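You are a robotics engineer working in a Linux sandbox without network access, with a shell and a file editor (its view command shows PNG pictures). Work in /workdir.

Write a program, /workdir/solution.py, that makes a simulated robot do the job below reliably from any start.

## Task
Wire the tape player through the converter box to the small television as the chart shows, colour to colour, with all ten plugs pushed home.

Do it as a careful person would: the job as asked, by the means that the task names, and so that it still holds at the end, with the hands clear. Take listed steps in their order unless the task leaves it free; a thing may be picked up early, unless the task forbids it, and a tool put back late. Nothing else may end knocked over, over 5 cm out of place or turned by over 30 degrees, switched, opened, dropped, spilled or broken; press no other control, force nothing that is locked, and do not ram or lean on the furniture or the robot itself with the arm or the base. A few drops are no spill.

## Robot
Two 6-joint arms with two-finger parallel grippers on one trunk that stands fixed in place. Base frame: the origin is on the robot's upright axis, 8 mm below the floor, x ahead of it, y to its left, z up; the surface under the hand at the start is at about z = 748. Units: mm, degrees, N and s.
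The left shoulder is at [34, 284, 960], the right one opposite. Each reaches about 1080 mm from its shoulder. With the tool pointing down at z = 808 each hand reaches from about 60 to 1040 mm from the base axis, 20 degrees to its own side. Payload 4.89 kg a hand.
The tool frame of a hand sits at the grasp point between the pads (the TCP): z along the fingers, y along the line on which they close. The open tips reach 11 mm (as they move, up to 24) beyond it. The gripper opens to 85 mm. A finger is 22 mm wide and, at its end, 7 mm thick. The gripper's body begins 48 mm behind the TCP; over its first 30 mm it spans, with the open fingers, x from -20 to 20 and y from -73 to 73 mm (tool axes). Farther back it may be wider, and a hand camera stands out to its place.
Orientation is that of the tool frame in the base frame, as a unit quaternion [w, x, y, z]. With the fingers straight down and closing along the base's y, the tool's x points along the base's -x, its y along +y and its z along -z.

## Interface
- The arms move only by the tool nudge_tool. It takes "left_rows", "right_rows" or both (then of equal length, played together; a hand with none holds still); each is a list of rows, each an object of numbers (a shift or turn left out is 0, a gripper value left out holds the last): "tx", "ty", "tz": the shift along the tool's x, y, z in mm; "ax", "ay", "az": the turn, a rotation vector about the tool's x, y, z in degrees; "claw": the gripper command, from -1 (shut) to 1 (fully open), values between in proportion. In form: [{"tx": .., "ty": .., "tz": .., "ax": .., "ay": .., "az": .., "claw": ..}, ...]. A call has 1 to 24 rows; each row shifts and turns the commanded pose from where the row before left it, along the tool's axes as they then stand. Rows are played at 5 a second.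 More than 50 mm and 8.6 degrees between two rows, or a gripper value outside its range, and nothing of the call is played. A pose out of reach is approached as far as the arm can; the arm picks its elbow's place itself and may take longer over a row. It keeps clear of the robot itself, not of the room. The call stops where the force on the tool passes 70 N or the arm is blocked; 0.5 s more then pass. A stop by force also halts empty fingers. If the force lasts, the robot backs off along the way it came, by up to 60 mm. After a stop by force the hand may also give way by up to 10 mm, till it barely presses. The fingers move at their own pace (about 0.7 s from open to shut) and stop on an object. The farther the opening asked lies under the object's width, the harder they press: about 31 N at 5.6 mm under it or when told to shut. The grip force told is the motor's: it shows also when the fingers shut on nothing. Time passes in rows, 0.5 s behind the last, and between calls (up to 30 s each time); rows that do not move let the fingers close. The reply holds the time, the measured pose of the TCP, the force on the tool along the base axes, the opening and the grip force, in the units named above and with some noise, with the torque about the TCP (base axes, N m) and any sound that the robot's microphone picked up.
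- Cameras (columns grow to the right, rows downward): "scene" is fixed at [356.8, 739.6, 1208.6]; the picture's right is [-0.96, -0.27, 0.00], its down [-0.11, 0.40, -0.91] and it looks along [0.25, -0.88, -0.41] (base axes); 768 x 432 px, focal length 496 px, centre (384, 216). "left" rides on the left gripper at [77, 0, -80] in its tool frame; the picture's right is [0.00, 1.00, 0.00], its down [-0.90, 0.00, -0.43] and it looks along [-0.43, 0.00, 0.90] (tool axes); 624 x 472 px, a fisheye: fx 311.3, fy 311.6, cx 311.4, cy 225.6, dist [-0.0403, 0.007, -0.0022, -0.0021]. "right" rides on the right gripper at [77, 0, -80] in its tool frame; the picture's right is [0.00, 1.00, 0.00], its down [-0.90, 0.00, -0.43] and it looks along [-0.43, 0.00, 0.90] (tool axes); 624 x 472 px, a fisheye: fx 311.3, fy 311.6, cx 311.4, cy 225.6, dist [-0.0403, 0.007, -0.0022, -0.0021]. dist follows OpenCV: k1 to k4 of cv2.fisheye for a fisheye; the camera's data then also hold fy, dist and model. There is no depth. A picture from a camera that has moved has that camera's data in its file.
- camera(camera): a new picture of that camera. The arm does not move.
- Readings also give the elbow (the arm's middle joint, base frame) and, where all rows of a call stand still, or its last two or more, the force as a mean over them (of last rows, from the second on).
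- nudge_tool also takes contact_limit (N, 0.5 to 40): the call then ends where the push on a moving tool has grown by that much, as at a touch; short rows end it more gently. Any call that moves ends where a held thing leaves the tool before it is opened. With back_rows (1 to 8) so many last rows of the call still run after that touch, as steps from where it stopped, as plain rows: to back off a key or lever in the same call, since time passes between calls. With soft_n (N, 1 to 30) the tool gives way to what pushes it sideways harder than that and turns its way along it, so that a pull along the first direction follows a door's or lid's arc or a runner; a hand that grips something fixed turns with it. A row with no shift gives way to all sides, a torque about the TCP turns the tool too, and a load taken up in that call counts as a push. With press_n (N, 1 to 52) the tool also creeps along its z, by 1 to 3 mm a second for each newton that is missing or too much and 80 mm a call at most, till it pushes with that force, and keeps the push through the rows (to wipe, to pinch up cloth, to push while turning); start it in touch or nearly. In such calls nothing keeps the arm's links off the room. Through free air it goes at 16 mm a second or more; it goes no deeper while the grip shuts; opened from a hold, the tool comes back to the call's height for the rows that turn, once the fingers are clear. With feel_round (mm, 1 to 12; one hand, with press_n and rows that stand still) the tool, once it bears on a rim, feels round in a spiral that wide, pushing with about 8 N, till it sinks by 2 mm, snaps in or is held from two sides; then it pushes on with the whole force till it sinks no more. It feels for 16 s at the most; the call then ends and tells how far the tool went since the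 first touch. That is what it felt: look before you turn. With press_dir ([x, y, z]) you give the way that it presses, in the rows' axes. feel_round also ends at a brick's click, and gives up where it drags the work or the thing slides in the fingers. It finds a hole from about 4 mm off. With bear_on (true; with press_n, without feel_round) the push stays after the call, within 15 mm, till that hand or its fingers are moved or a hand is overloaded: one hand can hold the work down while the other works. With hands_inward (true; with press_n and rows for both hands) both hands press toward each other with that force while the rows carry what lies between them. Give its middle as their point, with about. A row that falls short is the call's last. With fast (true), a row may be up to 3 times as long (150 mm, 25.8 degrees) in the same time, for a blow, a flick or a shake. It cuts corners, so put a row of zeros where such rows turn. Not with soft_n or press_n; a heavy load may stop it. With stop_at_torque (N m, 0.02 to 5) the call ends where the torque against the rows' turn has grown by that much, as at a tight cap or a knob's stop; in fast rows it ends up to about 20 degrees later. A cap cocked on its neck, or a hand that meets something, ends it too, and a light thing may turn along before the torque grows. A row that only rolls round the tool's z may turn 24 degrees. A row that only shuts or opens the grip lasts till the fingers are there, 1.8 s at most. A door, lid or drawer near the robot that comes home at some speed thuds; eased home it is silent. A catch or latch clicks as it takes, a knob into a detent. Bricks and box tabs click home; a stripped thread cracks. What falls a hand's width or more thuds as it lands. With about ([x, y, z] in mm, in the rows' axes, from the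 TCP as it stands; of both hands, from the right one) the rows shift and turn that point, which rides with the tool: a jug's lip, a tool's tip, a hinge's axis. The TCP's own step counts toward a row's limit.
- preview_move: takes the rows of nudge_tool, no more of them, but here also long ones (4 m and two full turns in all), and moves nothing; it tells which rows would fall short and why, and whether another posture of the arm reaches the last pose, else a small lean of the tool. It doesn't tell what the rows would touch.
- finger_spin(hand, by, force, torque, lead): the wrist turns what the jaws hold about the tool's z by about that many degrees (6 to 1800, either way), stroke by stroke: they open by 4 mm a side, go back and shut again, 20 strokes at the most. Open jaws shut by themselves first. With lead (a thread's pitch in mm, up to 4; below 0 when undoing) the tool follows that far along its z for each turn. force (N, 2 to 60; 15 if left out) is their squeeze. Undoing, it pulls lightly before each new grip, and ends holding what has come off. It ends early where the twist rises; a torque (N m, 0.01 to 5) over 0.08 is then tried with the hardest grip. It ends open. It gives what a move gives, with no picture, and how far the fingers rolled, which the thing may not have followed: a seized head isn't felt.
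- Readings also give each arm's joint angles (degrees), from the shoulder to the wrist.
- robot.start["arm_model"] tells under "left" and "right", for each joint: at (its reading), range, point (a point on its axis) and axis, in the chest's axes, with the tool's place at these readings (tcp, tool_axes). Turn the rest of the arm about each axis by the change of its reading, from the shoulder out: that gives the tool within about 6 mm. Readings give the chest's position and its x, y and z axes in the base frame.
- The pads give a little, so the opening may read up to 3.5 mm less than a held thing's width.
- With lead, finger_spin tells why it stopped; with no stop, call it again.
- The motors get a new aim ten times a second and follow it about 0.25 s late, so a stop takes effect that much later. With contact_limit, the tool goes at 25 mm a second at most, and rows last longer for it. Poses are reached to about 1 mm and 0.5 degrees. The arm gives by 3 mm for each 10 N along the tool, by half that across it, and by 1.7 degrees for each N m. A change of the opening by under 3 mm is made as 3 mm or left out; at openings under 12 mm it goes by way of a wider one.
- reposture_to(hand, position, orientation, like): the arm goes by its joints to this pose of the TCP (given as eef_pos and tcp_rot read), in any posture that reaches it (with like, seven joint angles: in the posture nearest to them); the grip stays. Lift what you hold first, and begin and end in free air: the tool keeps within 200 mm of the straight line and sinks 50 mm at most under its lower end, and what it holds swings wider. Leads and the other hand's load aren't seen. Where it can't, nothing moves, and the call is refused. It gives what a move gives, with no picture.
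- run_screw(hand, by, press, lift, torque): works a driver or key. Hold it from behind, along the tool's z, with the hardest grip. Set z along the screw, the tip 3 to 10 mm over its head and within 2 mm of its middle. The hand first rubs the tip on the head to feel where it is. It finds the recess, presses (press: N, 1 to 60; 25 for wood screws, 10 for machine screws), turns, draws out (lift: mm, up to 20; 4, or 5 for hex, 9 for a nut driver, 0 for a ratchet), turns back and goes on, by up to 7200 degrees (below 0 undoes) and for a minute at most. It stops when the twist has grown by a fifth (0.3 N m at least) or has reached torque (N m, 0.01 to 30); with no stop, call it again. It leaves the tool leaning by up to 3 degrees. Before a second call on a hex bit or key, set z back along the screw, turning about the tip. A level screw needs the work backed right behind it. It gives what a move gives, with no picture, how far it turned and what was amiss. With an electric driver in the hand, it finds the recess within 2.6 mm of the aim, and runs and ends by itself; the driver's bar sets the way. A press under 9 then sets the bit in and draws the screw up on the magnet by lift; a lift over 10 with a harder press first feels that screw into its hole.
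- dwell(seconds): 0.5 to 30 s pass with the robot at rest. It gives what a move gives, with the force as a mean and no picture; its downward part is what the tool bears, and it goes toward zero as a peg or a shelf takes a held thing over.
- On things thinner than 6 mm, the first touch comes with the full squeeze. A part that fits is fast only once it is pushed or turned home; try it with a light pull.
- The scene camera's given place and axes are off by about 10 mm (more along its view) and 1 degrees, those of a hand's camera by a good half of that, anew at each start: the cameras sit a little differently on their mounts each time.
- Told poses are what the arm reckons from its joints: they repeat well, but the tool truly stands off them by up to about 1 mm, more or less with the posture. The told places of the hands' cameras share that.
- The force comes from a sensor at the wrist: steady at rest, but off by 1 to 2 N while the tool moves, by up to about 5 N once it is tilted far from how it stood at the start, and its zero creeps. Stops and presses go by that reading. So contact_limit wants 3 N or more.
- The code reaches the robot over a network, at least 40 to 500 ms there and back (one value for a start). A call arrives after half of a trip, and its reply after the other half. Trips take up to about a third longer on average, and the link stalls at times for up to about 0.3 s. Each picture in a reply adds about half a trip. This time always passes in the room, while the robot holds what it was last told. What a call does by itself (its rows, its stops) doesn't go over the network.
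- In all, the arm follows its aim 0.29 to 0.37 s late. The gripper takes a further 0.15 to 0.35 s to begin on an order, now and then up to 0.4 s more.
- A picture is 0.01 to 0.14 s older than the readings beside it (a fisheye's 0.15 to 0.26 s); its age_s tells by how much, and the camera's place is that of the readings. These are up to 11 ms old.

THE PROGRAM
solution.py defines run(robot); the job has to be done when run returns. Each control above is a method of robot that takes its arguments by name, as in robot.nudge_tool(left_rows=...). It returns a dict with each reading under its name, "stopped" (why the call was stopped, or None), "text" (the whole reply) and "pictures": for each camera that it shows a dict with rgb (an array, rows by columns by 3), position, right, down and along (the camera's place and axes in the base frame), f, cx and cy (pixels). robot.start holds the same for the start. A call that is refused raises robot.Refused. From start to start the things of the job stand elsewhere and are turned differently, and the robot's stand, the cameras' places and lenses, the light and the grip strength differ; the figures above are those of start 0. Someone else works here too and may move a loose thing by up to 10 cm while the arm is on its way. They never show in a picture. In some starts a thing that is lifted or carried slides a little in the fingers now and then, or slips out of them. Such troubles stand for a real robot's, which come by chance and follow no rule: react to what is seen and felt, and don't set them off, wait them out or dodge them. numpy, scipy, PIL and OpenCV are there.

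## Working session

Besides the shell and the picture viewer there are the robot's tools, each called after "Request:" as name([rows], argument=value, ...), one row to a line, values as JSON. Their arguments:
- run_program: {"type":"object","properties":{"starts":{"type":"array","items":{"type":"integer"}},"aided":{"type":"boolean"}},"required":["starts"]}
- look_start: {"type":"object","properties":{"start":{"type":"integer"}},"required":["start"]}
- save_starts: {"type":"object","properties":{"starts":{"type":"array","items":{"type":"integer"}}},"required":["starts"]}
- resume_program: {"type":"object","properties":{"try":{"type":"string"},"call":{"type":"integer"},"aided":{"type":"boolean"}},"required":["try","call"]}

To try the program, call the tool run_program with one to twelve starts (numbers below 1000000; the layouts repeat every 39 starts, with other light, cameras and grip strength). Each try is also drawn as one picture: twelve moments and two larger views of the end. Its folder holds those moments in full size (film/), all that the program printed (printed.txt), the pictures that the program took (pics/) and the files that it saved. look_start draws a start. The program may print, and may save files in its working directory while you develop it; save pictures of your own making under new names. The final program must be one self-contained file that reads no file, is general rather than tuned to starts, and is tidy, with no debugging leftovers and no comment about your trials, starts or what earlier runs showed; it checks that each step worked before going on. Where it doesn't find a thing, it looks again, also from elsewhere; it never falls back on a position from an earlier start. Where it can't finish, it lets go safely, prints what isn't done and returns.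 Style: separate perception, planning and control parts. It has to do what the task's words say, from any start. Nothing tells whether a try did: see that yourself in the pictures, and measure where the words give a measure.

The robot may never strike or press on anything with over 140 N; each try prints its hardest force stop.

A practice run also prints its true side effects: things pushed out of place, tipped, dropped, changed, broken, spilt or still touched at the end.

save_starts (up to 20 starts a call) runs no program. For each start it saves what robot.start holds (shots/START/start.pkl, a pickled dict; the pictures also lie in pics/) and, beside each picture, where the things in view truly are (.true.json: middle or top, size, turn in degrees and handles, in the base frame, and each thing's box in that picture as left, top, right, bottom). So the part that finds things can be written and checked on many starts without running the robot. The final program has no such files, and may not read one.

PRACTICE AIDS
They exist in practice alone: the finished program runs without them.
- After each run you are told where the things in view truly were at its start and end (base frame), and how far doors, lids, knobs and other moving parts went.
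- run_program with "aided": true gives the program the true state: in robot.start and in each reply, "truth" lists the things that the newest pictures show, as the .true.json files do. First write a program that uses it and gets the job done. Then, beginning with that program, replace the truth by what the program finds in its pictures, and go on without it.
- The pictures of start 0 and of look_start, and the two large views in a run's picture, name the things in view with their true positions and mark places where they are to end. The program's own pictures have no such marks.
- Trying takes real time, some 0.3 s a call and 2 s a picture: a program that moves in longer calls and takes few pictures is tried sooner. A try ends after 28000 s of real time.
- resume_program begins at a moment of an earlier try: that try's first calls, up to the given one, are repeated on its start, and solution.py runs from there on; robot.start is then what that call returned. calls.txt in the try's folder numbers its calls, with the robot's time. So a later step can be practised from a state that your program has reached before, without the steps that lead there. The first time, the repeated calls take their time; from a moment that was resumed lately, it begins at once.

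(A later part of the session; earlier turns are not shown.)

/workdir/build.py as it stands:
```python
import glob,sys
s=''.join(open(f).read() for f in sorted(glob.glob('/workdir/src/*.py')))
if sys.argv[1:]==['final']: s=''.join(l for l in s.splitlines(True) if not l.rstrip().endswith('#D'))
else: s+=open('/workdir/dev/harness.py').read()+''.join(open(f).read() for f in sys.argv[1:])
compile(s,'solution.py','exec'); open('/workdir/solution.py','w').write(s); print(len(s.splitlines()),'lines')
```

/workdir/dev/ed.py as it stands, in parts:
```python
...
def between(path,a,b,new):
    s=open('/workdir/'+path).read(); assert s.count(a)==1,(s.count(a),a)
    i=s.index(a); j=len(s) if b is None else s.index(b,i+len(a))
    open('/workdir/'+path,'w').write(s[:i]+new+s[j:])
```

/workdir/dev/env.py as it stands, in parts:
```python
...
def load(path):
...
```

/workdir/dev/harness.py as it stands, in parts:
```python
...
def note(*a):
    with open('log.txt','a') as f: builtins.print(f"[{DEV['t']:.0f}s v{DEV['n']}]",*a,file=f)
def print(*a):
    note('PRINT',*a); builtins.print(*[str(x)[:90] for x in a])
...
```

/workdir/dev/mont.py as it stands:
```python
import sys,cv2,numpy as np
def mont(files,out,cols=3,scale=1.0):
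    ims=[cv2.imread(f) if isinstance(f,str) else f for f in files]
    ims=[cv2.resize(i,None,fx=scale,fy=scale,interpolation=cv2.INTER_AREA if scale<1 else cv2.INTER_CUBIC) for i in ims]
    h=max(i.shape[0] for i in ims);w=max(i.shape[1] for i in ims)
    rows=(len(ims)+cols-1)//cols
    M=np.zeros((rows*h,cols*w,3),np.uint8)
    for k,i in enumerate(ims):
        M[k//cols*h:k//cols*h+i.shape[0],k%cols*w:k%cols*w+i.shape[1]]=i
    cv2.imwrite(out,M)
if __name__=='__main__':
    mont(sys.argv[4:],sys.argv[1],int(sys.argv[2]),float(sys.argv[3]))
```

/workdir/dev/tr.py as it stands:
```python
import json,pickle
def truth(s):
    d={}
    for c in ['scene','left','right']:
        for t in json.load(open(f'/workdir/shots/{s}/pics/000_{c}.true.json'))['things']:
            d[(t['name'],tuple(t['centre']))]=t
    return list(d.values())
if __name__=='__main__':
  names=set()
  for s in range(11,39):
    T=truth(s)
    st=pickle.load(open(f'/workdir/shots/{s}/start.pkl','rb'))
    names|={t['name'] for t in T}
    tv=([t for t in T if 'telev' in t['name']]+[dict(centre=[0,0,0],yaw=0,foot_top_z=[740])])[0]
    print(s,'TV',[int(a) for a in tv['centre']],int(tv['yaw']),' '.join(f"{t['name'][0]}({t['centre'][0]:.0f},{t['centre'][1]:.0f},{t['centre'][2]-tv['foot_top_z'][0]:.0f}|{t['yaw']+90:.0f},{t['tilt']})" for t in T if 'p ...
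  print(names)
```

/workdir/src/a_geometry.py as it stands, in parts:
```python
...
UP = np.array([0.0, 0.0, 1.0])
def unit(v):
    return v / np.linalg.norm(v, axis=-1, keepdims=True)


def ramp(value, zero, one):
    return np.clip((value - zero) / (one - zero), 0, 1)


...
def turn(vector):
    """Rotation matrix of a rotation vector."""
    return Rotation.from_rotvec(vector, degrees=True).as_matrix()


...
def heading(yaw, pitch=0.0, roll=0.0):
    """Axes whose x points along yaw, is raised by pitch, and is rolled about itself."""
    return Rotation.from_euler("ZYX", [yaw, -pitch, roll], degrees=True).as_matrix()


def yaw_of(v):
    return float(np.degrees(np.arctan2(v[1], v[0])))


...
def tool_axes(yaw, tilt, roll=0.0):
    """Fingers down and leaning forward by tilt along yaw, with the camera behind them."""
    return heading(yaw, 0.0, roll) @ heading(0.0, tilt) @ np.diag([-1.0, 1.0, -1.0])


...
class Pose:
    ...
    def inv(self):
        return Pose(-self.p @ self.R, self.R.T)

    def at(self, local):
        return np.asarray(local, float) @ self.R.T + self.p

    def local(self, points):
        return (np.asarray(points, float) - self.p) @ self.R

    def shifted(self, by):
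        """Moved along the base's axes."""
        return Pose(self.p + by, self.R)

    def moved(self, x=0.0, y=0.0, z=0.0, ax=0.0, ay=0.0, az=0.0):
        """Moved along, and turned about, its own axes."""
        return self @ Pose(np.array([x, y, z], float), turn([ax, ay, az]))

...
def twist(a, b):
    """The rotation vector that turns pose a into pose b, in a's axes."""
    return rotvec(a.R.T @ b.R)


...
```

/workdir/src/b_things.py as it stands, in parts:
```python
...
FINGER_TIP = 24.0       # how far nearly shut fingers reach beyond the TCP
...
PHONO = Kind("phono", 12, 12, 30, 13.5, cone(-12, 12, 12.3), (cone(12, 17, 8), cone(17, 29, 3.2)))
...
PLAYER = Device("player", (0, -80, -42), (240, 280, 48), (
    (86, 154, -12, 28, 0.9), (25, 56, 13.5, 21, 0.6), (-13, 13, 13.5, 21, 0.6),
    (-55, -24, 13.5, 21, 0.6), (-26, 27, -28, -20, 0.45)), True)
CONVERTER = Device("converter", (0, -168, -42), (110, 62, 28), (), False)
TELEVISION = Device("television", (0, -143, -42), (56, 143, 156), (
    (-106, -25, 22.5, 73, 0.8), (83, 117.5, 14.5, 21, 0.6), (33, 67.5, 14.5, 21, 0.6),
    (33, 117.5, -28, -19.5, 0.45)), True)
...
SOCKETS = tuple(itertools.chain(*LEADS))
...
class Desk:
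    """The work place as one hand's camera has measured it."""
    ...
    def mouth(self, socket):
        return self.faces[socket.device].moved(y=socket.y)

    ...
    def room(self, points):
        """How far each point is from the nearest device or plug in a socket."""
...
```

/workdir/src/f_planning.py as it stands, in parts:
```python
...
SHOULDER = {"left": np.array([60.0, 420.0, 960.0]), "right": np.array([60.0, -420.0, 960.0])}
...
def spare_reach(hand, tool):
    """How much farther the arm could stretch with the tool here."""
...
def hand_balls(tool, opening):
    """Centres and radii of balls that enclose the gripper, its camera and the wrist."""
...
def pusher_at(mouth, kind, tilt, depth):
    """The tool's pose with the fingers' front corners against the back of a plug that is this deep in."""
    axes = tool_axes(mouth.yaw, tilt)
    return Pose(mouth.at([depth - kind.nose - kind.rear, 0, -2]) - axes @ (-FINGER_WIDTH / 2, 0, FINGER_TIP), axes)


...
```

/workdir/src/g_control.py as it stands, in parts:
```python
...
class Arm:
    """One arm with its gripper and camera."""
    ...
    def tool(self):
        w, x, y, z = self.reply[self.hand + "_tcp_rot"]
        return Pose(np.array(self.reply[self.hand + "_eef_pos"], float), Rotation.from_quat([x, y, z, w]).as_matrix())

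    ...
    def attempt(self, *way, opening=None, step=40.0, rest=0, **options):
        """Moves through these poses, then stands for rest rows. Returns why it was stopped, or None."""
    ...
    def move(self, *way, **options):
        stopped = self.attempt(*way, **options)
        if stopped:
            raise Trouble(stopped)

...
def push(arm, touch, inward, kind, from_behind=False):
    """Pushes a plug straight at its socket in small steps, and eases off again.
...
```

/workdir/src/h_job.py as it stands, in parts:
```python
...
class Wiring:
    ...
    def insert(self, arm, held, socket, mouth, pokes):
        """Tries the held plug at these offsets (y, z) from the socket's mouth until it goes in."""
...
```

```bash
cd /workdir && cat runs/011_start19/log.txt; grep "push\|confirm" runs/009_start19/log.txt | cut -c1-170 | tail -45
```

```text
[1152s v0] [2.5 0.  0. ] [ 2.3 -0.3 -0.1] [-0.1  0.2  0.1] [-3.   0.8  0.6] [ 0.03 -0.   -0.02] 
[1153s v0] [5.  0.2 0.1] [ 2.6 -0.2  0.1] [-0.1  0.6  0.1] [-7.4 -0.1 -0.5] [ 0.02  0.07 -0.05] 
[1154s v0] [7.5 0.2 0. ] [7.  0.5 0.6] [0.  0.2 0.1] [-2.3 -0.5  0.9] [ 0.09  0.   -0.02] 
[1156s v0] [10.   0.1  0.2] [ 9.9 -0.2  1.4] [-0.1  0.1  0. ] [-3.2  0.7  1.6] [ 0.02 -0.   -0.01] 
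[1156s v0] [12.5  0.2  0.6] [12.  -0.3  1.9] [0.  0.1 0.1] [-5.6  0.2  1.9] [-0.03  0.02 -0.04] 
[1158s v0] [15.   0.3  1.1] [12.3 -0.2  2. ] [-0.1  0.3  0.1] [-10.3   0.4   3. ] [-0.01  0.1  -0.03] 
[1159s v0] [15.   0.4  1.9] [12.3 -0.2  2. ] [-0.1  0.6  0.1] [-9.7  0.3  1.4] [-0.03  0.18 -0.03] 
[1160s v0] [16.2  0.4  2.2] [12.5 -0.2  2. ] [-0.1  0.6  0.1] [-12.8  -0.1   1.8] [ 0.02  0.15 -0.03] 
[1161s v0] [17.4  0.4  2.7] [12.4 -0.1  2.3] [-0.1  1.   0.3] [-18.2  -0.1   0.7] [ 0.02  0.3  -0.02] 
[1162s v0] [18.6  0.4  2.8] [12.5 -0.1  2.4] [-0.   1.1  0.2] [-21.4   0.5   1.1] [-0.03  0.36 -0.04] 
[1163s v0] [19.8  0.5  3.1] [13.2 -0.2  2.4] [-0.   1.4  0.2] [-23.4   0.6   1.3] [-0.04  0.44 -0.03] 
[1164s v0] [21.   0.7  3.4] [13.4 -0.2  2.4] [-0.   1.4  0.2] [-24.    0.6   1.6] [-0.03  0.46 -0.04] 
[1165s v0]   HEARD snap
[1165s v0] [22.2  0.8  3.8] [17.4  0.2  3.3] [-0.   1.1  0.2] [-17.9  -0.8   0.9] [-0.01  0.3  -0.07] snap
[1052s v157] confirm white plug in the converter empty False 0.98 [-4.3 -0.2 -0.6] phono [834 111 776] y5 p0 s0.00 err[ 4.5 -1.   1.4] -0 -2
[1080s v158] push behind firm 10.7 8.3 phono [834 111 776] y5 p0 s0.00 err[4.6 0.  1.4] -0 -3
[1096s v162] confirm white plug in the converter empty False 0.97 [-4.  -0.2 -1. ] phono [834 111 776] y5 p0 s0.00 err[ 4.5 -1.   1.4] -0 -2
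[1123s v163] push behind firm 10.8 7.7 phono [834 111 776] y5 p0 s0.00 err[4.6 0.  1.4] -0 -3
[1139s v167] confirm white plug in the converter empty False 0.97 [-4.1 -0.4 -1.3] phono [834 111 776] y5 p0 s0.00 err[4.5 0.  1.4] -0 -2
[1167s v168] push behind firm 10.6 7.7 phono [834 111 776] y5 p0 s0.00 err[ 4.5 -1.   1.4] -0 -3
[1183s v172] confirm white plug in the converter empty False 0.97 [-3.9 -0.  -1.3] phono [834 111 776] y5 p0 s0.00 err[ 4.5 -1.   1.4] -0 -2
[1211s v173] push behind firm 10.6 7.1 phono [834 111 776] y5 p0 s0.00 err[ 4.5 -1.   1.4] 1 -3
[1227s v177] confirm white plug in the converter empty False 0.97 [-3.8  0.2 -1.8] phono [834 111 776] y5 p0 s0.00 err[ 4.5 -1.   1.4] 1 -2
[1258s v181] confirm white plug in the converter empty False 0.97 [-3.8 -0.1 -1.1] phono [834 111 776] y5 p0 s0.00 err[ 4.5 -1.   1.4] 1 -2
[1285s v182] push behind firm 10.5 2.7 phono [834 111 776] y5 p0 s0.00 err[ 4.5 -1.   1.4] 1 -3
[1302s v186] confirm red plug in the player empty False 0.98 [ 0.3  0.  -0.4] phono [824 250 776] y5 p0 s0.00 err[ 0.3 -0.4  0.4] 0 0
[1312s v190] confirm red plug in the converter empty False 0.98 [ 0.8  0.  -0.8] phono [831 151 776] y5 p0 s0.00 err[ 0.1 -0.7  0.5] -0 -1
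[1322s v194] confirm white plug in the converter empty False 0.97 [-4.1 -0.2 -1. ] phono [834 111 776] y5 p0 s0.00 err[ 4.5 -1.   1.4] 1 -2
[1349s v195] push behind firm 10.7 7.7 phono [834 111 776] y5 p0 s0.00 err[ 4.5 -1.   1.4] -0 -3
[1365s v199] confirm yellow plug in the converter empty False 0.97 [-3.8 -0.  -1.2] phono [838  71 776] y5 p0 s0.00 err[ 3.8 -0.8  0.5] -0 0
[1390s v200] push behind home 13.6 8.8 phono [838  71 776] y5 p0 s0.00 err[-0.2 -0.3  0.5] -1 -1
[1406s v204] confirm black plug in the converter empty False 0.97 [ 0.2 -0.5 -0.6] hdmi [845  17 776] y5 p0 s0.00 err[ 0.4 -0.5  0.5] -0 0
[1423s v208] confirm grey plug in the converter empty False 0.97 [ 0.8  0.3 -0.1] barrel [845 -32 775] y5 p0 s0.00 err[-0.6  1.1  0.5] 1 -3
[1433s v212] confirm grey plug in the television empty False 0.97 [-0.5 -0.5  0.5] usb [ 878 -142  775] y-1 p0 s0.00 err[-0.   1.6 -0.6] -0 0
[1444s v216] confirm black plug in the television empty False 0.96 [-0.3  0.5 -0.2] hdmi [ 876 -193  775] y-1 p0 s0.00 err[ 0.9  0.1 -0.6] 1 -1
[1515s v228] push 0 0 home 13.0 TRUE [ 0.6  0.9 -0.5] pitch -1 nose [ 0.6  1.3 -0.9]
[1530s v232] confirm white plug in the converter empty False 0.97 [-4.2 -0.1 -0.7] phono [834 111 776] y5 p0 s0.00 err[ 4.4 -1.   0.4] -0 -1
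[1560s v233] push behind firm 11.1 8.8 phono [834 111 776] y5 p0 s0.00 err[4.6 0.  1.4] -0 -3
[1575s v237] confirm white plug in the converter empty False 0.97 [-3.5 -0.1 -1.3] phono [834 111 776] y5 p0 s0.00 err[ 4.5 -1.   1.4] -0 -2
[1604s v238] push behind firm 10.5 7.7 phono [834 111 776] y5 p0 s0.00 err[ 4.5 -1.   1.4] -0 -3
[1620s v242] confirm white plug in the converter empty False 0.97 [-4.  -0.1 -1.2] phono [834 111 776] y5 p0 s0.00 err[ 4.5 -1.   1.4] -0 -2
[1650s v243] push behind firm 11.2 8.8 phono [834 111 776] y5 p0 s0.00 err[4.6 0.  1.4] -1 -3
[1666s v247] confirm white plug in the converter empty False 0.97 [-4.  -0.  -0.7] phono [834 111 776] y5 p0 s0.00 err[ 4.5 -1.   1.4] -0 -2
[1694s v248] push behind firm 11.4 8.8 phono [834 111 776] y5 p0 s0.00 err[3.6 0.1 1.5] -1 -3
[1710s v252] confirm white plug in the converter empty False 0.97 [-3.9  0.5 -0.4] phono [834 111 776] y5 p0 s0.00 err[ 3.5 -0.9  1.5] 1 -2
[1741s v253] push behind firm 11.5 8.8 phono [834 111 776] y5 p0 s0.00 err[3.6 0.1 1.5] -1 -3
[1757s v257] confirm white plug in the converter empty False 0.97 [-3.3  0.1 -0.6] phono [834 111 776] y5 p0 s0.00 err[ 3.5 -0.9  1.5] -0 -2
[1785s v258] push behind firm 11.5 8.3 phono [834 111 776] y5 p0 s0.00 err[ 3.5 -0.9  1.5] -0 -3
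[1860s v270] push 0 0 home 15.8 TRUE [-0.2  0.5 -1.2] pitch 2 nose [-0.2  0.5 -0. ]
[1874s v274] confirm yellow plug in the player empty False 0.97 [-0.1 -0.6  0.1] phono [820 329 776] y6 p0 s0.00 err[0.4 0.1 0.4] -1 0
[1885s v278] confirm white plug in the player empty False 0.97 [ 0.2  0.4 -0.7] phono [824 289 776] y6 p0 s0.00 err[ 0.2 -1.1  1.5] 1 -2
[1895s v282] confirm red plug in the player empty False 0.98 [ 0.2  0.4 -1.1] phono [828 249 776] y6 p0 s0.00 err[ 1.3 -0.8  0.4] 1 0
[1905s v286] confirm red plug in the converter empty False 0.98 [ 0.6 -0.2 -0.8] phono [831 151 776] y5 p0 s0.00 err[ 0.1 -0.7  0.5] -0 0
[1915s v290] confirm white plug in the converter empty False 0.97 [-3.2 -0.1 -0.6] phono [834 111 776] y5 p0 s0.00 err[ 3.4 -0.9  0.5] -0 -1
[1925s v294] confirm yellow plug in the converter empty False 0.96 [ 1.   0.3 -0.5] phono [838  71 776] y5 p0 s0.00 err[-0.3 -1.5  0.5] 1 0
[1935s v298] confirm black plug in the converter empty False 0.97 [-0.  -0.7  0.3] hdmi [845  17 776] y5 p0 s0.00 err[ 0.4 -0.5  0.5] -0 0
[1952s v302] confirm grey plug in the converter empty False 0.97 [ 0.9  0.2 -1. ] barrel [845 -32 775] y5 p0 s0.00 err[-0.6  1.1  0.5] 1 -3
[1962s v306] confirm grey plug in the television empty False 0.96 [-0.4 -0.1 -0.1] usb [ 878 -143  775] y-1 p0 s0.00 err[ 0.   1.1 -0.6] -0 0
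[1972s v310] confirm black plug in the television empty False 0.96 [ 0.1  0.5 -0.4] hdmi [ 876 -193  775] y-1 p0 s0.00 err[ 0.6 -0.1 -0.6] 1 -1
```

```bash
cd /workdir && cat dev/t11.py dev/env.py dev/ed.py; python - <<'E'
import pickle,pprint
s=pickle.load(open('shots/0/start.pkl','rb'))
pprint.pprint(s['arm_model']['right'],width=200)
E
```

```text
exec(open('dev/env.py').read())
from tr import truth
for s in range(39):
    tv=[t for t in truth(s) if 'telev' in t['name']]
    if not tv: continue
    tv=tv[0];Z=tv['foot_top_z'][0]
    T=Pose(np.array([*tv['centre'][:2],Z+42]),heading(tv['yaw']+90)).moved(-70)
    desk=Desk({TELEVISION:T,CONVERTER:T.moved(y=355),PLAYER:T.moved(y=535)});line=f'{s} {T.p.round()}'
    for so,h in ((SOCKETS[3],'right'),(SOCKETS[5],'right'),(SOCKETS[0],'left')):
        m=desk.mouth(so);p=Plug(so.colour,so.kind,m.moved(-120,0,-36));t0=time.time()
        g=(plan_grasp(h,desk,p,so,np.zeros((0,3)))+[None])[0]
        if g is None: line+=' NOGRASP';continue
        held=as_held(p,g.tool);b=plan_brace(OTHER[h],desk,so,[tool_at(m,held,d) for d in(-20,9)]);b=(b+[None])[0]
        line+=' | tilt %.0f '%np.degrees(np.arccos(-g.tool.R[2,2]))+('NOBRACE' if b is None else 'y %.0f tilt %.0f spare %.0f'%(desk.faces[so.device].local(b.at([0,0,24]))[1],np.degrees(np.arccos(-b.R[2,2])),spare_reach(OTHER[h],b)))
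    if 'NOGRASP' in line or line.count('NOBRACE')>1 or s in(25,37,3,26,9):print(line,time.time()-t0)
import glob as _g
for _f in sorted(_g.glob('/workdir/src/*.py')): exec(compile(open(_f).read(),_f,'exec'))
import pickle,glob,sys,time,os
sys.path.insert(0,'/workdir/dev')
from mont import mont
np.set_printoptions(precision=2,suppress=True,linewidth=200)
cal4=pickle.load(open('/workdir/dev/cal4.pkl','rb'))
def n2w(n): return None if n is None else 155*np.exp([n[0]+0.05,0,n[1]-0.06])-3
def mkview(d): return View(d['rgb'],Pose(*d['told']),Pose(*d['pose']),Pose(*d['tool']),d['opening'],np.array([311.3,311.6]),np.array([311.4,225.6]),np.array([-0.0403,0.007,-0.0022,-0.0021]))
def load(path):
    out=[]
    with open(path+'/views.pkl','rb') as f:
        while True:
            try: d=pickle.load(f)
            except EOFError: break
            if 'png' in d: d['rgb']=cv2.imdecode(d['png'],1)
            d['view']=mkview(d)
            if d.get('faces'): d['desk']=Desk({k:Pose(*d['faces'][k.name]) for k in (CONVERTER,PLAYER,TELEVISION) if k.name in d['faces']},d['white'] if 'white' in d else n2w(d['neutral']),{SOCKETS[i] for i in d.get('filled',[])})
            out.append(d)
    return out
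def true_tv(D,z):
    tv=[t for d in D for t in d['truth'] if 'telev' in t['name']][0]
    return Pose(np.array([*tv['centre'][:2],z]),heading(tv['yaw']+90)).moved(-70)
def upright(rgb): return np.ascontiguousarray(rgb[::-1,::-1,::-1])
def load_old(run):
    D=load(run); cal5=pickle.load(open('/workdir/dev/cal5.pkl','rb'))
    for d in D:
        m,f,n=cal5[run.split('_')[1],d['hand']]
        d['view']=replace(d['view'],pose=d['view'].told.moved(*m))
        d['desk']=Desk({k:Pose(*f[k.name]) for k in (CONVERTER,PLAYER,TELEVISION)},n2w(n))
    return D
def true_plugs(truth):
    out=[]
    for t in truth or []:
        if 'plug' in t['name'] and 'size' in t:
            k={(12,52):PHONO,(12,48):BARREL,(21,47):HDMI,(17,47):USB}[round(t['size'][0]),round(t['size'][2])]
            out.append(Plug(t['name'].split()[0],k,Pose(np.array(t['centre'],float),heading(t['yaw']+90,t['tilt']-90)).moved((k.tail-k.nose)/2)))
    return out
def draw_plug(im,view,plug,col=(0,255,0),k=1,off=(0,0)):
    for part in plug.kind.parts[:-1]:
        c=cv2.convexHull((((view.project(plug.pose.at(part))-off+0.5)*k-0.5)*16).round().astype(np.int32))
        cv2.polylines(im,[c],True,col,1,cv2.LINE_AA,4)
def shade_img(t):
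    im=t.shades@np.array([[255,0,0],[200,200,0],[0,60,255],[0,200,120]])
    return (np.clip(im,0,255)*(0.25+0.75*t.known[...,None])+40*(1-t.known[...,None])).astype(np.uint8)
def crop(t,plugs,r=45,k=4,shade=False,at=None):
    c=t.view.project(plugs[0].pose.p if at is None else at).astype(int); o=c-r
    im=shade_img(t) if shade else t.view.rgb
    im=np.pad(im,((300,300),(300,300),(0,0)))[o[1]+300:o[1]+300+2*r,o[0]+300:o[0]+300+2*r]
    im=cv2.resize(im,None,fx=k,fy=k,interpolation=cv2.INTER_CUBIC)
    for p,col in zip(plugs,[(255,255,255),(255,0,255),(0,255,255)]): draw_plug(im,t.view,p,col,k,o)
    return upright(im)
def sub(path,*pairs):
    s=open('/workdir/'+path).read()
    for a,b in zip(pairs[::2],pairs[1::2]):
        assert s.count(a)==1,(s.count(a),a)
        s=s.replace(a,b)
    open('/workdir/'+path,'w').write(s)
def between(path,a,b,new):
    s=open('/workdir/'+path).read(); assert s.count(a)==1,(s.count(a),a)
    i=s.index(a); j=len(s) if b is None else s.index(b,i+len(a))
    open('/workdir/'+path,'w').write(s[:i]+new+s[j:])
{'at': [-8.97, 6.54, 0.0, 89.73, 96.27, 90.0, -8.98],
 'axis': [[0.0, 0.0, 1.0], [0.1559, 0.9878, 0.0], [0.0, 0.0, 0.0], [0.1559, 0.9878, 0.0], [-0.1559, -0.9878, 0.0], [-0.9878, 0.1559, 0.0], [0.0001, 0.0001, -1.0]],
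 'point': [[60.0, -420.0, 0.0], [81.5, -283.7, 0.0], [81.5, -283.7, 0.0], [108.9, -420.6, 422.2], [493.8, -481.4, 379.5], [513.6, -355.9, 379.5], [612.4, -371.5, 279.5]],
 'range': [[-170.0, 170.0], [-95.0, 112.0], [0.0, 0.0], [2.0, 164.0], [-66.0, 273.0], [-170.0, 170.0], [-175.0, 175.0]],
 'slides': [False, False, False, False, False, False, False],
 'tcp': [612.4, -371.5, 137.4],
 'tool_axes': [[-1.0, -0.0002, -0.0001], [-0.0002, 1.0, 0.0001], [0.0001, 0.0001, -1.0]]}
```

View /workdir/runs/009_start17/film.png

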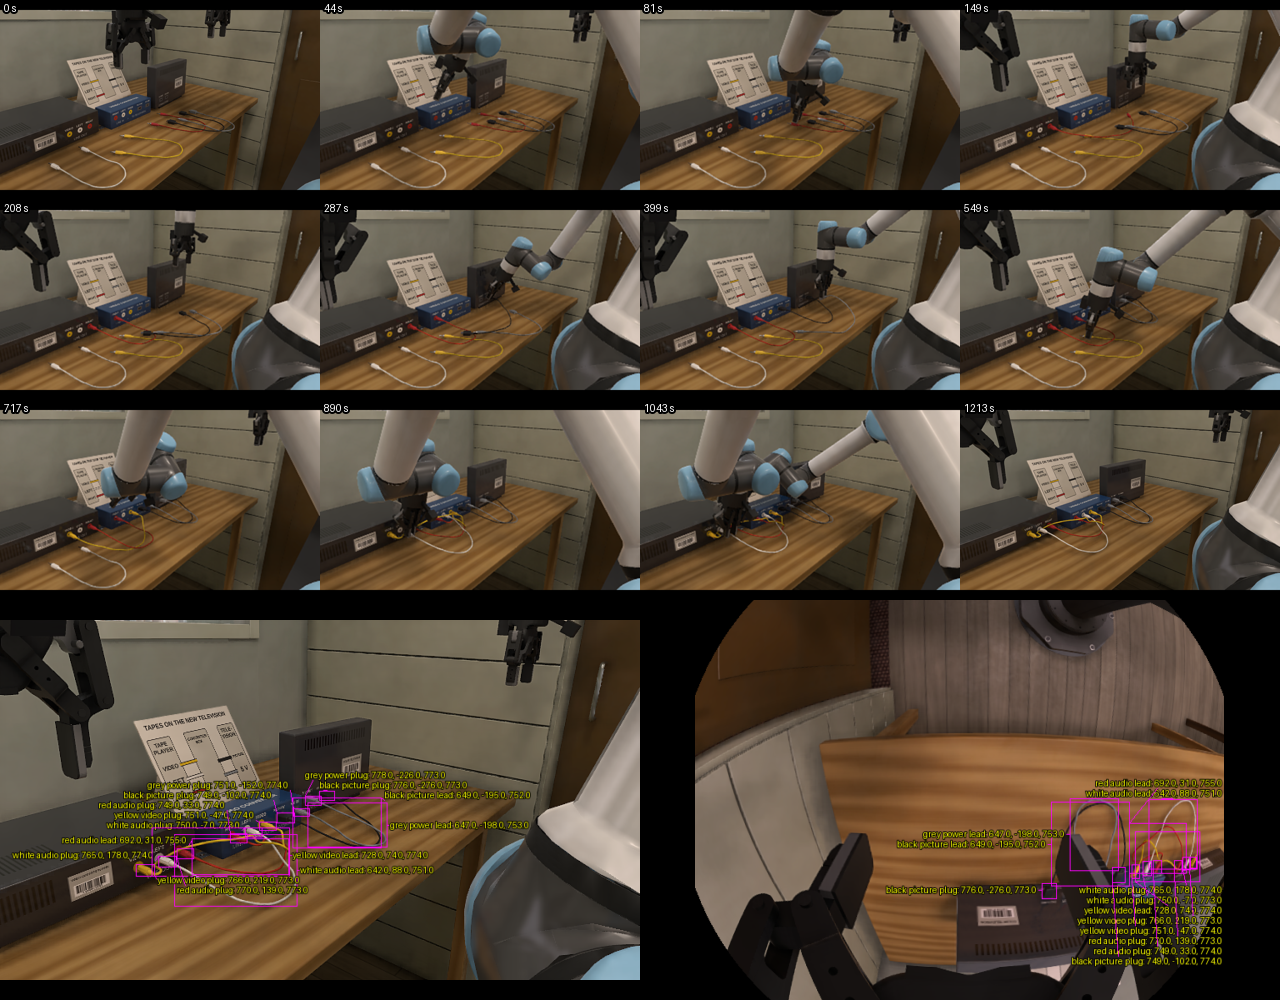

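```bash
cd /workdir && cat dev/tr.py; python - <<'E'
import sys; sys.path.insert(0,'dev')
from tr import truth
import pickle,pprint
for s in range(39):
    T=truth(s)
    print(s,[(t['name'][:9],[round(x) for x in t.get('centre',t.get('top'))],round(t.get('yaw',0))) for t in T if any(k in t['name'] for k in('telev','player','conver','chart'))])
s=pickle.load(open('shots/0/start.pkl','rb'))
pprint.pprint(s['arm_model']['left'],width=200)
E
```

```text
import json,pickle
def truth(s):
    d={}
    for c in ['scene','left','right']:
        for t in json.load(open(f'/workdir/shots/{s}/pics/000_{c}.true.json'))['things']:
            d[(t['name'],tuple(t['centre']))]=t
    return list(d.values())
if __name__=='__main__':
  names=set()
  for s in range(11,39):
    T=truth(s)
    st=pickle.load(open(f'/workdir/shots/{s}/start.pkl','rb'))
    names|={t['name'] for t in T}
    tv=([t for t in T if 'telev' in t['name']]+[dict(centre=[0,0,0],yaw=0,foot_top_z=[740])])[0]
    print(s,'TV',[int(a) for a in tv['centre']],int(tv['yaw']),' '.join(f"{t['name'][0]}({t['centre'][0]:.0f},{t['centre'][1]:.0f},{t['centre'][2]-tv['foot_top_z'][0]:.0f}|{t['yaw']+90:.0f},{t['tilt']})" for t in T if 'plug' in t['name']))
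  print(names)
0 [('small tel', [789, -357, 847], -93)]
1 [('small tel', [846, -354, 842], -89)]
2 [('small tel', [920, -266, 846], -86)]
3 [('small tel', [909, -417, 848], -94)]
4 [('small tel', [822, -354, 838], -90)]
5 [('small tel', [869, -316, 839], -86)]
6 [('small tel', [929, -397, 831], -87)]
7 [('small tel', [848, -251, 833], -99)]
8 [('small tel', [814, -288, 840], -87)]
9 [('small tel', [815, -429, 833], -94)]
10 [('small tel', [868, -388, 849], -93)]
11 []
12 [('small tel', [911, -365, 836], -89)]
13 [('small tel', [919, -275, 848], -87)]
14 [('small tel', [784, -424, 832], -97)]
15 [('small tel', [849, -279, 832], -84)]
16 [('small tel', [847, -210, 837], -87)]
17 [('small tel', [845, -339, 831], -84)]
18 [('small tel', [821, -357, 829], -98)]
19 [('small tel', [959, -246, 833], -91)]
20 [('small tel', [963, -339, 832], -91)]
21 [('small tel', [907, -389, 844], -95)]
22 []
23 [('small tel', [929, -413, 840], -94)]
24 [('small tel', [878, -368, 844], -100)]
25 [('small tel', [984, -269, 847], -90)]
26 [('small tel', [858, -482, 846], -95)]
27 [('small tel', [826, -352, 846], -93)]
28 [('small tel', [800, -358, 838], -103)]
29 [('small tel', [896, -411, 835], -100)]
30 [('small tel', [894, -322, 847], -97)]
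31 [('small tel', [878, -152, 848], -86)]
32 [('small tel', [901, -300, 831], -78)]
33 [('small tel', [891, -373, 833], -95)]
34 [('small tel', [834, -330, 835], -98)]
35 [('small tel', [915, -325, 834], -92)]
36 [('small tel', [856, -306, 832], -93)]
37 [('small tel', [977, -313, 844], -96)]
38 [('small tel', [911, -405, 841], -86)]
{'at': [10.94, 4.0, 0.0, 104.92, 108.81, 89.94, 10.91],
 'axis': [[0.0, 0.0, -1.0], [0.1898, 0.9818, 0.0], [0.0, 0.0, 0.0], [0.1898, 0.9818, 0.0], [-0.1898, -0.9818, 0.0], [0.9818, -0.1898, -0.0018], [0.002, 0.0007, 1.0]],
 'point': [[60.0, 420.0, 0.0], [33.8, 284.5, 0.0], [33.8, 284.5, 0.0], [87.7, 407.5, 424.0], [451.8, 337.1, 296.9], [427.7, 212.4, 296.9], [525.7, 193.4, 196.7]],
 'range': [[-170.0, 170.0], [-95.0, 112.0], [0.0, 0.0], [2.0, 164.0], [-66.0, 273.0], [-170.0, 170.0], [-175.0, 175.0]],
 'slides': [False, False, False, False, False, False, False],
 'tcp': [525.4, 193.3, 54.6],
 'tool_axes': [[-1.0, 0.0006, 0.002], [0.0006, 1.0, -0.0007], [-0.002, -0.0007, -1.0]]}
```

```bash
cd /workdir && cat > dev/t17.py <<'E'
exec(open('dev/env.py').read())
from tr import truth
def arm_joints(hand, tool):
    wrist = tool.at([0, 0, -242]) - SHOULDER[hand]
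    side = -134.0 if hand == "left" else 134.0
    bearing = yaw_of(wrist) - np.degrees(np.arcsin(side / max(np.hypot(*wrist[:2]), 150)))
    across = heading(bearing)[:, 1]
    middle = wrist - 100 * unit(np.cross(tool.R[:, 2], across))
    end = middle - side * across
    span=min(np.linalg.norm(end),816)
    lift=np.degrees(np.arccos((425**2+span**2-392**2)/(2*425*span)))
    elbow=425*turn(-lift*across)@unit(end)
    return SHOULDER[hand]+np.array([elbow,end,middle,wrist])
def arm_balls(hand,tool):
    e,u,v,w=arm_joints(hand,tool)
    return np.r_[np.linspace(e,u,8),[v,w]],np.r_[np.full(7,45.),62,62,62]
def desks():
    out={}
    for r in sorted(glob.glob('runs/00[6-9]_start*')):
        try: D=load(r)
        except Exception as e: continue
        ds=[d['desk'] for d in D if 'desk' in d and len(d['desk'].faces)==3]
        if len(ds)>12: out[int(r.split('start')[1])]={k.name:(p.p,p.R) for k,p in ds[12].faces.items()}
    return out
if __name__=='__main__':
    ds=desks(); pickle.dump(ds,open('dev/desks.pkl','wb'))
    for s,f in sorted(ds.items()):
        C=Pose(*f['converter']);P=Pose(*f['player']);T=Pose(*f['television'])
        print(s,C.p.round(),round(C.yaw),'P',C.local(P.p).round(),round(P.yaw-C.yaw),'T',C.local(T.p).round(),round(T.yaw-C.yaw))
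    print(arm_joints('right',Pose(np.array([612.4,-371.3,1097.5]),tool_axes(0,0))))
E
python dev/t17.py
```

```text
0 [747. -15. 789.] -5 P [  3. 186.  -0.] 0 T [   2. -339.    0.] 2
3 [874. -68. 793.] -5 P [ 19. 185.   0.] 4 T [  -4. -345.   -2.] 1
16 [757. 146. 780.] 5 P [-15. 184.   0.] 2 T [ -13. -360.    0.] -2
17 [761.  -6. 773.] 1 P [ 16. 188.   0.] 0 T [   7. -340.    0.] 5
19 [851. 112. 776.] 5 P [  0. 180.  -0.] 0 T [   9. -357.   -1.] -6
26 [ 825. -114.  788.] -4 P [ -0. 180.   0.] 0 T [ -11. -363.    1.] -1
28 [764.   8. 782.] -4 P [ -9. 183.  -0.] 3 T [  -8. -352.    0.] -9
32 [776.  39. 774.] 6 P [ 31. 186.   1.] 0 T [  16. -358.    1.] 6
37 [887.  49. 787.] 3 P [ 19. 181.  -0.] 0 T [   5. -355.    1.] -8
[[ 107.86 -427.53 1382.23]
 [ 492.78 -488.12 1339.5 ]
 [ 513.62 -355.75 1339.5 ]
 [ 612.4  -371.3  1339.5 ]]
```

```bash
cd /workdir && cat > dev/t18.py <<'E'
__name__='x';exec(open('dev/t17.py').read())
real=pickle.load(open('dev/desks.pkl','rb'))
def all_desks():
    for s in range(39):
        if s in real: yield s,Desk({k:Pose(*real[s][k.name]) for k in(CONVERTER,PLAYER,TELEVISION)},None,set(SOCKETS)); continue
        tv=[t for t in truth(s) if 'telev' in t['name']]
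        if not tv: continue
        tv=tv[0];Z=tv['foot_top_z'][0]
        T=Pose(np.array([*tv['centre'][:2],Z+42]),heading(tv['yaw']+90)).moved(-70)
        C=Pose(T.p,heading(np.clip((T.p[1]+340)/18,-6,6))).moved(y=352)
        yield s,Desk({TELEVISION:T,CONVERTER:C,PLAYER:C.moved(20,185)},None,set(SOCKETS))
def gapf(a,b): return np.min(np.linalg.norm(a[0][:,None]-b[0],axis=-1)-a[1][:,None]-b[1])
def join(*bs): return tuple(map(np.concatenate,zip(*bs)))
def search(hand,desk,socket,others):
    device,face=socket.device,desk.faces[socket.device];side=1 if hand=='left' else -1;opts=[]
    for x,y,tilt,swing,spin in itertools.product((15,30,50,70),(-68,-50),(45,55,65,72),(-40,-30,-20,-10,0),(-140,-100,-180)):
        spot=face.at([x,y,device.high[2]])
        axes=tool_axes(yaw_of(spot-SHOULDER[hand])+side*swing,tilt)@turn([0,0,side*spin])
        tool=Pose(spot+9*UP-FINGER_TIP*axes[:,2],axes);spare=spare_reach(hand,tool)
        if spare<-10: continue
        hb=hand_balls(tool,0);ab=arm_balls(hand,tool)
        gap=gapf(join(hb,ab),others);room=np.min(desk.room(ab[0])-ab[1]);r2=np.min((desk.room(hb[0])-hb[1])[[0,1,2,3,4,8,12]])
        opts.append((min(gap,room,spare+10,r2+15),dict(x=x,y=y,tilt=tilt,swing=swing,spin=spin,gap=round(gap),room=round(room),r2=round(r2),spare=round(spare))))
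    return max(opts,key=lambda o:o[0],default=(-99,None))
if sys.argv[0].endswith('t18.py'):
  for s,desk in all_desks():
    if s not in(0,3,17,19,20,25,26,31,32,37,14): continue
    for so in (SOCKETS[0],):
        m=desk.mouth(so)
        for tilt,roll in((14,0),(30,0),(40,0),(14,-25),(30,-25)):
            ts=[m.moved(ax=roll)@m.inv()@pusher_at(m,so.kind,tilt,d) for d in(-5,16)]
            others=join(*[hand_balls(t,20) for t in ts],arm_balls('left',ts[0]))
            v,o=search('right',desk,so,others);print(s,tilt,roll,round(v),o)
E
python dev/t18.py
```

```text
0 14 0 9 {'x': 15, 'y': -68, 'tilt': 55, 'swing': -30, 'spin': -100, 'gap': 14, 'room': 9, 'r2': 22, 'spare': 185}
0 30 0 23 {'x': 70, 'y': -50, 'tilt': 45, 'swing': 0, 'spin': -180, 'gap': 23, 'room': 28, 'r2': 46, 'spare': 137}
0 40 0 29 {'x': 70, 'y': -50, 'tilt': 55, 'swing': 0, 'spin': -180, 'gap': 32, 'room': 29, 'r2': 36, 'spare': 153}
0 14 -25 27 {'x': 15, 'y': -68, 'tilt': 65, 'swing': -20, 'spin': -100, 'gap': 27, 'room': 31, 'r2': 19, 'spare': 199}
0 30 -25 28 {'x': 15, 'y': -68, 'tilt': 65, 'swing': -20, 'spin': -140, 'gap': 28, 'room': 31, 'r2': 39, 'spare': 199}
3 14 0 3 {'x': 15, 'y': -68, 'tilt': 65, 'swing': -30, 'spin': -100, 'gap': 3, 'room': 24, 'r2': 4, 'spare': 88}
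3 30 0 23 {'x': 70, 'y': -50, 'tilt': 45, 'swing': -10, 'spin': -180, 'gap': 23, 'room': 27, 'r2': 46, 'spare': 36}
3 40 0 27 {'x': 50, 'y': -68, 'tilt': 45, 'swing': -10, 'spin': -180, 'gap': 27, 'room': 33, 'r2': 50, 'spare': 62}
3 14 -25 24 {'x': 15, 'y': -68, 'tilt': 65, 'swing': -30, 'spin': -140, 'gap': 24, 'room': 24, 'r2': 27, 'spare': 88}
3 30 -25 35 {'x': 70, 'y': -68, 'tilt': 45, 'swing': 0, 'spin': -180, 'gap': 35, 'room': 45, 'r2': 46, 'spare': 46}
14 14 0 12 {'x': 15, 'y': -68, 'tilt': 65, 'swing': -30, 'spin': -100, 'gap': 12, 'room': 25, 'r2': 3, 'spare': 205}
14 30 0 26 {'x': 70, 'y': -68, 'tilt': 45, 'swing': 0, 'spin': -180, 'gap': 26, 'room': 44, 'r2': 46, 'spare': 169}
14 40 0 44 {'x': 70, 'y': -68, 'tilt': 45, 'swing': 0, 'spin': -180, 'gap': 44, 'room': 44, 'r2': 46, 'spare': 169}
14 14 -25 27 {'x': 30, 'y': -68, 'tilt': 65, 'swing': -20, 'spin': -140, 'gap': 27, 'room': 36, 'r2': 24, 'spare': 207}
14 30 -25 35 {'x': 70, 'y': -68, 'tilt': 45, 'swing': 0, 'spin': -180, 'gap': 35, 'room': 44, 'r2': 46, 'spare': 169}
17 14 0 10 {'x': 15, 'y': -68, 'tilt': 65, 'swing': -40, 'spin': -100, 'gap': 21, 'room': 10, 'r2': 1, 'spare': 145}
17 30 0 24 {'x': 70, 'y': -68, 'tilt': 45, 'swing': 0, 'spin': -180, 'gap': 24, 'room': 42, 'r2': 46, 'spare': 126}
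17 40 0 40 {'x': 70, 'y': -68, 'tilt': 45, 'swing': 0, 'spin': -180, 'gap': 40, 'room': 42, 'r2': 46, 'spare': 126}
17 14 -25 30 {'x': 15, 'y': -68, 'tilt': 55, 'swing': -30, 'spin': -100, 'gap': 30, 'room': 30, 'r2': 21, 'spare': 164}
17 30 -25 35 {'x': 70, 'y': -68, 'tilt': 45, 'swing': 0, 'spin': -180, 'gap': 35, 'room': 42, 'r2': 46, 'spare': 126}
19 14 0 20 {'x': 15, 'y': -68, 'tilt': 55, 'swing': -40, 'spin': -100, 'gap': 20, 'room': 41, 'r2': 22, 'spare': 24}
19 30 0 23 {'x': 70, 'y': -68, 'tilt': 55, 'swing': -10, 'spin': -180, 'gap': 23, 'room': 64, 'r2': 36, 'spare': 16}
19 40 0 34 {'x': 15, 'y': -68, 'tilt': 55, 'swing': -40, 'spin': -100, 'gap': 34, 'room': 41, 'r2': 22, 'spare': 24}
19 14 -25 34 {'x': 30, 'y': -68, 'tilt': 65, 'swing': -30, 'spin': -140, 'gap': 34, 'room': 49, 'r2': 32, 'spare': 28}
19 30 -25 39 {'x': 30, 'y': -68, 'tilt': 55, 'swing': -30, 'spin': -140, 'gap': 39, 'room': 53, 'r2': 43, 'spare': 29}
20 14 0 16 {'x': 15, 'y': -68, 'tilt': 55, 'swing': -40, 'spin': -100, 'gap': 17, 'room': 16, 'r2': 18, 'spare': 22}
20 30 0 22 {'x': 70, 'y': -68, 'tilt': 55, 'swing': -10, 'spin': -180, 'gap': 22, 'room': 36, 'r2': 36, 'spare': 13}
20 40 0 29 {'x': 50, 'y': -68, 'tilt': 55, 'swing': -20, 'spin': -180, 'gap': 31, 'room': 29, 'r2': 43, 'spare': 22}
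20 14 -25 28 {'x': 50, 'y': -68, 'tilt': 65, 'swing': -20, 'spin': -140, 'gap': 28, 'room': 31, 'r2': 18, 'spare': 23}
20 30 -25 31 {'x': 15, 'y': -68, 'tilt': 45, 'swing': -30, 'spin': -100, 'gap': 31, 'room': 37, 'r2': 36, 'spare': 27}
25 14 0 7 {'x': 15, 'y': -68, 'tilt': 65, 'swing': -30, 'spin': -100, 'gap': 7, 'room': 43, 'r2': 7, 'spare': 9}
25 30 0 8 {'x': 15, 'y': -68, 'tilt': 65, 'swing': -30, 'spin': -100, 'gap': 8, 'room': 43, 'r2': 7, 'spare': 9}
25 40 0 17 {'x': 30, 'y': -68, 'tilt': 55, 'swing': -20, 'spin': -180, 'gap': 17, 'room': 54, 'r2': 51, 'spare': 9}
25 14 -25 21 {'x': 30, 'y': -68, 'tilt': 65, 'swing': -20, 'spin': -140, 'gap': 21, 'room': 50, 'r2': 28, 'spare': 11}
25 30 -25 21 {'x': 30, 'y': -68, 'tilt': 65, 'swing': -20, 'spin': -140, 'gap': 23, 'room': 50, 'r2': 28, 'spare': 11}
26 14 0 17 {'x': 15, 'y': -68, 'tilt': 65, 'swing': -40, 'spin': -100, 'gap': 17, 'room': 39, 'r2': 10, 'spare': 161}
26 30 0 32 {'x': 70, 'y': -68, 'tilt': 45, 'swing': -20, 'spin': -180, 'gap': 35, 'room': 32, 'r2': 46, 'spare': 130}
26 40 0 46 {'x': 70, 'y': -68, 'tilt': 45, 'swing': -10, 'spin': -180, 'gap': 46, 'room': 54, 'r2': 46, 'spare': 137}
26 14 -25 36 {'x': 15, 'y': -68, 'tilt': 55, 'swing': -40, 'spin': -100, 'gap': 36, 'room': 39, 'r2': 24, 'spare': 161}
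26 30 -25 41 {'x': 15, 'y': -68, 'tilt': 45, 'swing': -40, 'spin': -100, 'gap': 41, 'room': 41, 'r2': 39, 'spare': 148}
31 14 0 3 {'x': 15, 'y': -68, 'tilt': 65, 'swing': -20, 'spin': -100, 'gap': 3, 'room': 23, 'r2': 9, 'spare': 45}
31 30 0 19 {'x': 70, 'y': -68, 'tilt': 55, 'swing': 0, 'spin': -180, 'gap': 19, 'room': 29, 'r2': 36, 'spare': 9}
31 40 0 22 {'x': 70, 'y': -68, 'tilt': 65, 'swing': 0, 'spin': -180, 'gap': 30, 'room': 22, 'r2': 25, 'spare': 14}
31 14 -25 23 {'x': 15, 'y': -68, 'tilt': 65, 'swing': -20, 'spin': -140, 'gap': 24, 'room': 23, 'r2': 33, 'spare': 45}
31 30 -25 23 {'x': 15, 'y': -68, 'tilt': 65, 'swing': -20, 'spin': -140, 'gap': 27, 'room': 23, 'r2': 33, 'spare': 45}
32 14 0 16 {'x': 15, 'y': -68, 'tilt': 65, 'swing': -40, 'spin': -100, 'gap': 16, 'room': 19, 'r2': 2, 'spare': 101}
32 30 0 28 {'x': 70, 'y': -68, 'tilt': 45, 'swing': -10, 'spin': -180, 'gap': 28, 'room': 37, 'r2': 46, 'spare': 78}
32 40 0 41 {'x': 70, 'y': -50, 'tilt': 45, 'swing': -10, 'spin': -180, 'gap': 41, 'room': 44, 'r2': 46, 'spare': 69}
32 14 -25 26 {'x': 50, 'y': -68, 'tilt': 65, 'swing': -20, 'spin': -140, 'gap': 26, 'room': 28, 'r2': 17, 'spare': 103}
32 30 -25 37 {'x': 70, 'y': -68, 'tilt': 45, 'swing': -10, 'spin': -180, 'gap': 37, 'room': 37, 'r2': 46, 'spare': 78}
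37 14 0 16 {'x': 15, 'y': -68, 'tilt': 65, 'swing': -40, 'spin': -100, 'gap': 17, 'room': 34, 'r2': 1, 'spare': 13}
37 30 0 18 {'x': 15, 'y': -68, 'tilt': 65, 'swing': -40, 'spin': -140, 'gap': 18, 'room': 34, 'r2': 23, 'spare': 13}
37 40 0 25 {'x': 50, 'y': -68, 'tilt': 55, 'swing': -20, 'spin': -180, 'gap': 30, 'room': 56, 'r2': 43, 'spare': 15}
37 14 -25 29 {'x': 30, 'y': -68, 'tilt': 65, 'swing': -30, 'spin': -140, 'gap': 32, 'room': 45, 'r2': 22, 'spare': 19}
37 30 -25 29 {'x': 15, 'y': -68, 'tilt': 65, 'swing': -30, 'spin': -140, 'gap': 29, 'room': 54, 'r2': 31, 'spare': 32}
```

```bash
cd /workdir && cp -r src dev/src_009 && python - <<'E'
exec(open('dev/ed.py').read())
between('src/g_control.py','def push(arm','@contextmanager\ndef bearing_down','''def push(arm, touch, inward, kind, from_behind=False):
    """Pushes a plug at its socket in small steps, and eases off again.

    A plug jams under a load from the side, so the tool gives way to such a load and keeps its direction.
    touch is the tool's pose with the plug's tip at the socket's mouth. Returns how far beyond it the
    tool got, and "home", "firm" (it met the force limit), "rim" (it met something hard at once),
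    "yielding" (the device or the grip gives way) or "missed" (it met nothing).
    """
    straight, calm, snaps = arm.tool, arm.force, arm.snaps
    force, side, onset, outcome = 0.0, np.zeros(3), None, None
    for step in itertools.count():
        ahead = 0.3 if np.linalg.norm(side) > 3 else 2.5 if force < 8 else 1.4
        aside = 0.25 * side * ramp(np.linalg.norm(side), 0.5, 1.5)
        arm.move(arm.aim.shifted(ahead * inward + aside).moved(0, 0, 0, *0.6 * twist(arm.tool, straight)))
        depth, force = (arm.tool.p - touch.p) @ inward, (calm - arm.force) @ inward
        side = arm.force - calm + force * inward
        note('   cmd', ahead, ((arm.tool.p - touch.p) @ heading(yaw_of(inward))).round(1), ((arm.force - calm) @ heading(yaw_of(inward))).round(1), twist(straight, arm.tool).round(1), arm.reply.get('heard', ''))  #D
        if arm.snaps > snaps:
            outcome = "home"
        elif not from_behind and onset is not None and force > 13 and depth < onset + 0.7:
            outcome = "rim"
        elif force > (50 if from_behind else 36) or step > 50:
            outcome = "firm"
        elif depth > kind.home + (3 if force > 10 else 9):
            outcome = "missed" if onset is None else "yielding"
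        elif onset is None and force > 4:
            onset = depth
        if outcome:
            break
    if outcome == "home":
        arm.move(arm.aim.shifted(2.5 * inward))
        force = (calm - arm.force) @ inward
        note('   end', (arm.tool.p - touch.p) @ inward, force)  #D
    arm.move(between(arm.aim, arm.tool, 0.8))
    note('   eased', ((arm.tool.p - touch.p) @ heading(yaw_of(inward))).round(1), ((arm.force - calm) @ heading(yaw_of(inward))).round(1))  #D
    return depth, outcome


''')
E
cat > dev/x_jam.py <<'E'
def run(robot):
    arm=Arm(robot,'left',Desk()); arm.attempt(rest=3)
    inward=heading(yaw_of(-arm.tool.R[:,0]))[:,0]
    note(push(arm,arm.tool.shifted(9*inward),inward,PHONO))
E
python build.py dev/x_jam.py
```

```text
1594 lines
```

Request:
resume_program(try="009_start19", call=367, aided=true)

```text
start 19: the program ran to its end; ended at 608 s after 21 calls; force stops 0; side effects: tv yellow lead b is still touched; picture: runs/012_start19/film.png
truly, at the start (base frame, mm): white audio lead middle [641.0, 239.0, 737.0]; white audio plug middle [722.0, 345.0, 740.0], turned -62.0 degrees; white audio plug middle [774.0, 248.0, 740.0], turned -62.0 degrees; yellow video lead middle [613.0, 180.0, 738.0]; yellow video plug middle [689.0, 290.0, 740.0], turned -58.0 degrees; yellow video plug middle [747.0, 197.0, 740.0], turned -59.0 degrees; red audio lead middle [685.0, 40.0, 738.0]; red audio plug middle [794.0, 117.0, 740.0], turned -79.0 degrees; red audio plug middle [816.0, 8.0, 740.0], turned -80.0 degrees; black picture lead middle [682.0, -31.0, 737.0]; black picture plug middle [770.0, 67.0, 740.0], turned -67.0 degrees; black picture plug middle [813.0, -34.0, 740.0], turned -67.0 degrees; grey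 power lead middle [630.0, -115.0, 738.0]; grey power plug middle [758.0, -98.0, 740.0], turned -110.0 degrees; grey power plug middle [729.0, -205.0, 740.0], turned -107.0 degrees; small television middle [959.0, -246.0, 833.0], turned -91.0 degrees
truly, at the end (base frame, mm): white audio lead middle [641.0, 239.0, 737.0]; white audio plug middle [722.0, 345.0, 740.0], turned -62.0 degrees; white audio plug middle [774.0, 248.0, 740.0], turned -62.0 degrees; yellow video lead middle [673.0, 138.0, 745.0]; yellow video plug middle [691.0, 293.0, 740.0], turned -45.0 degrees; yellow video plug middle [842.0, 72.0, 776.0], turned -85.0 degrees; red audio lead middle [726.0, 156.0, 756.0]; red audio plug middle [828.0, 251.0, 776.0], turned -85.0 degrees; red audio plug middle [835.0, 152.0, 776.0], turned -85.0 degrees; black picture lead middle [750.0, -97.0, 754.0]; black picture plug middle [844.0, 17.0, 776.0], turned -85.0 degrees; black picture plug middle [875.0, -193.0, 776.0], turned -92.0 degrees; grey power lead middle [746.0, -94.0, 753.0]; grey power plug middle [848.0, -33.0, 775.0], turned -86.0 degrees; grey power plug middle [877.0, -144.0, 776.0], turned -91.0 degrees; wiring chart middle [1140.0, 35.0, 841.0], turned -91.0 degrees
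```

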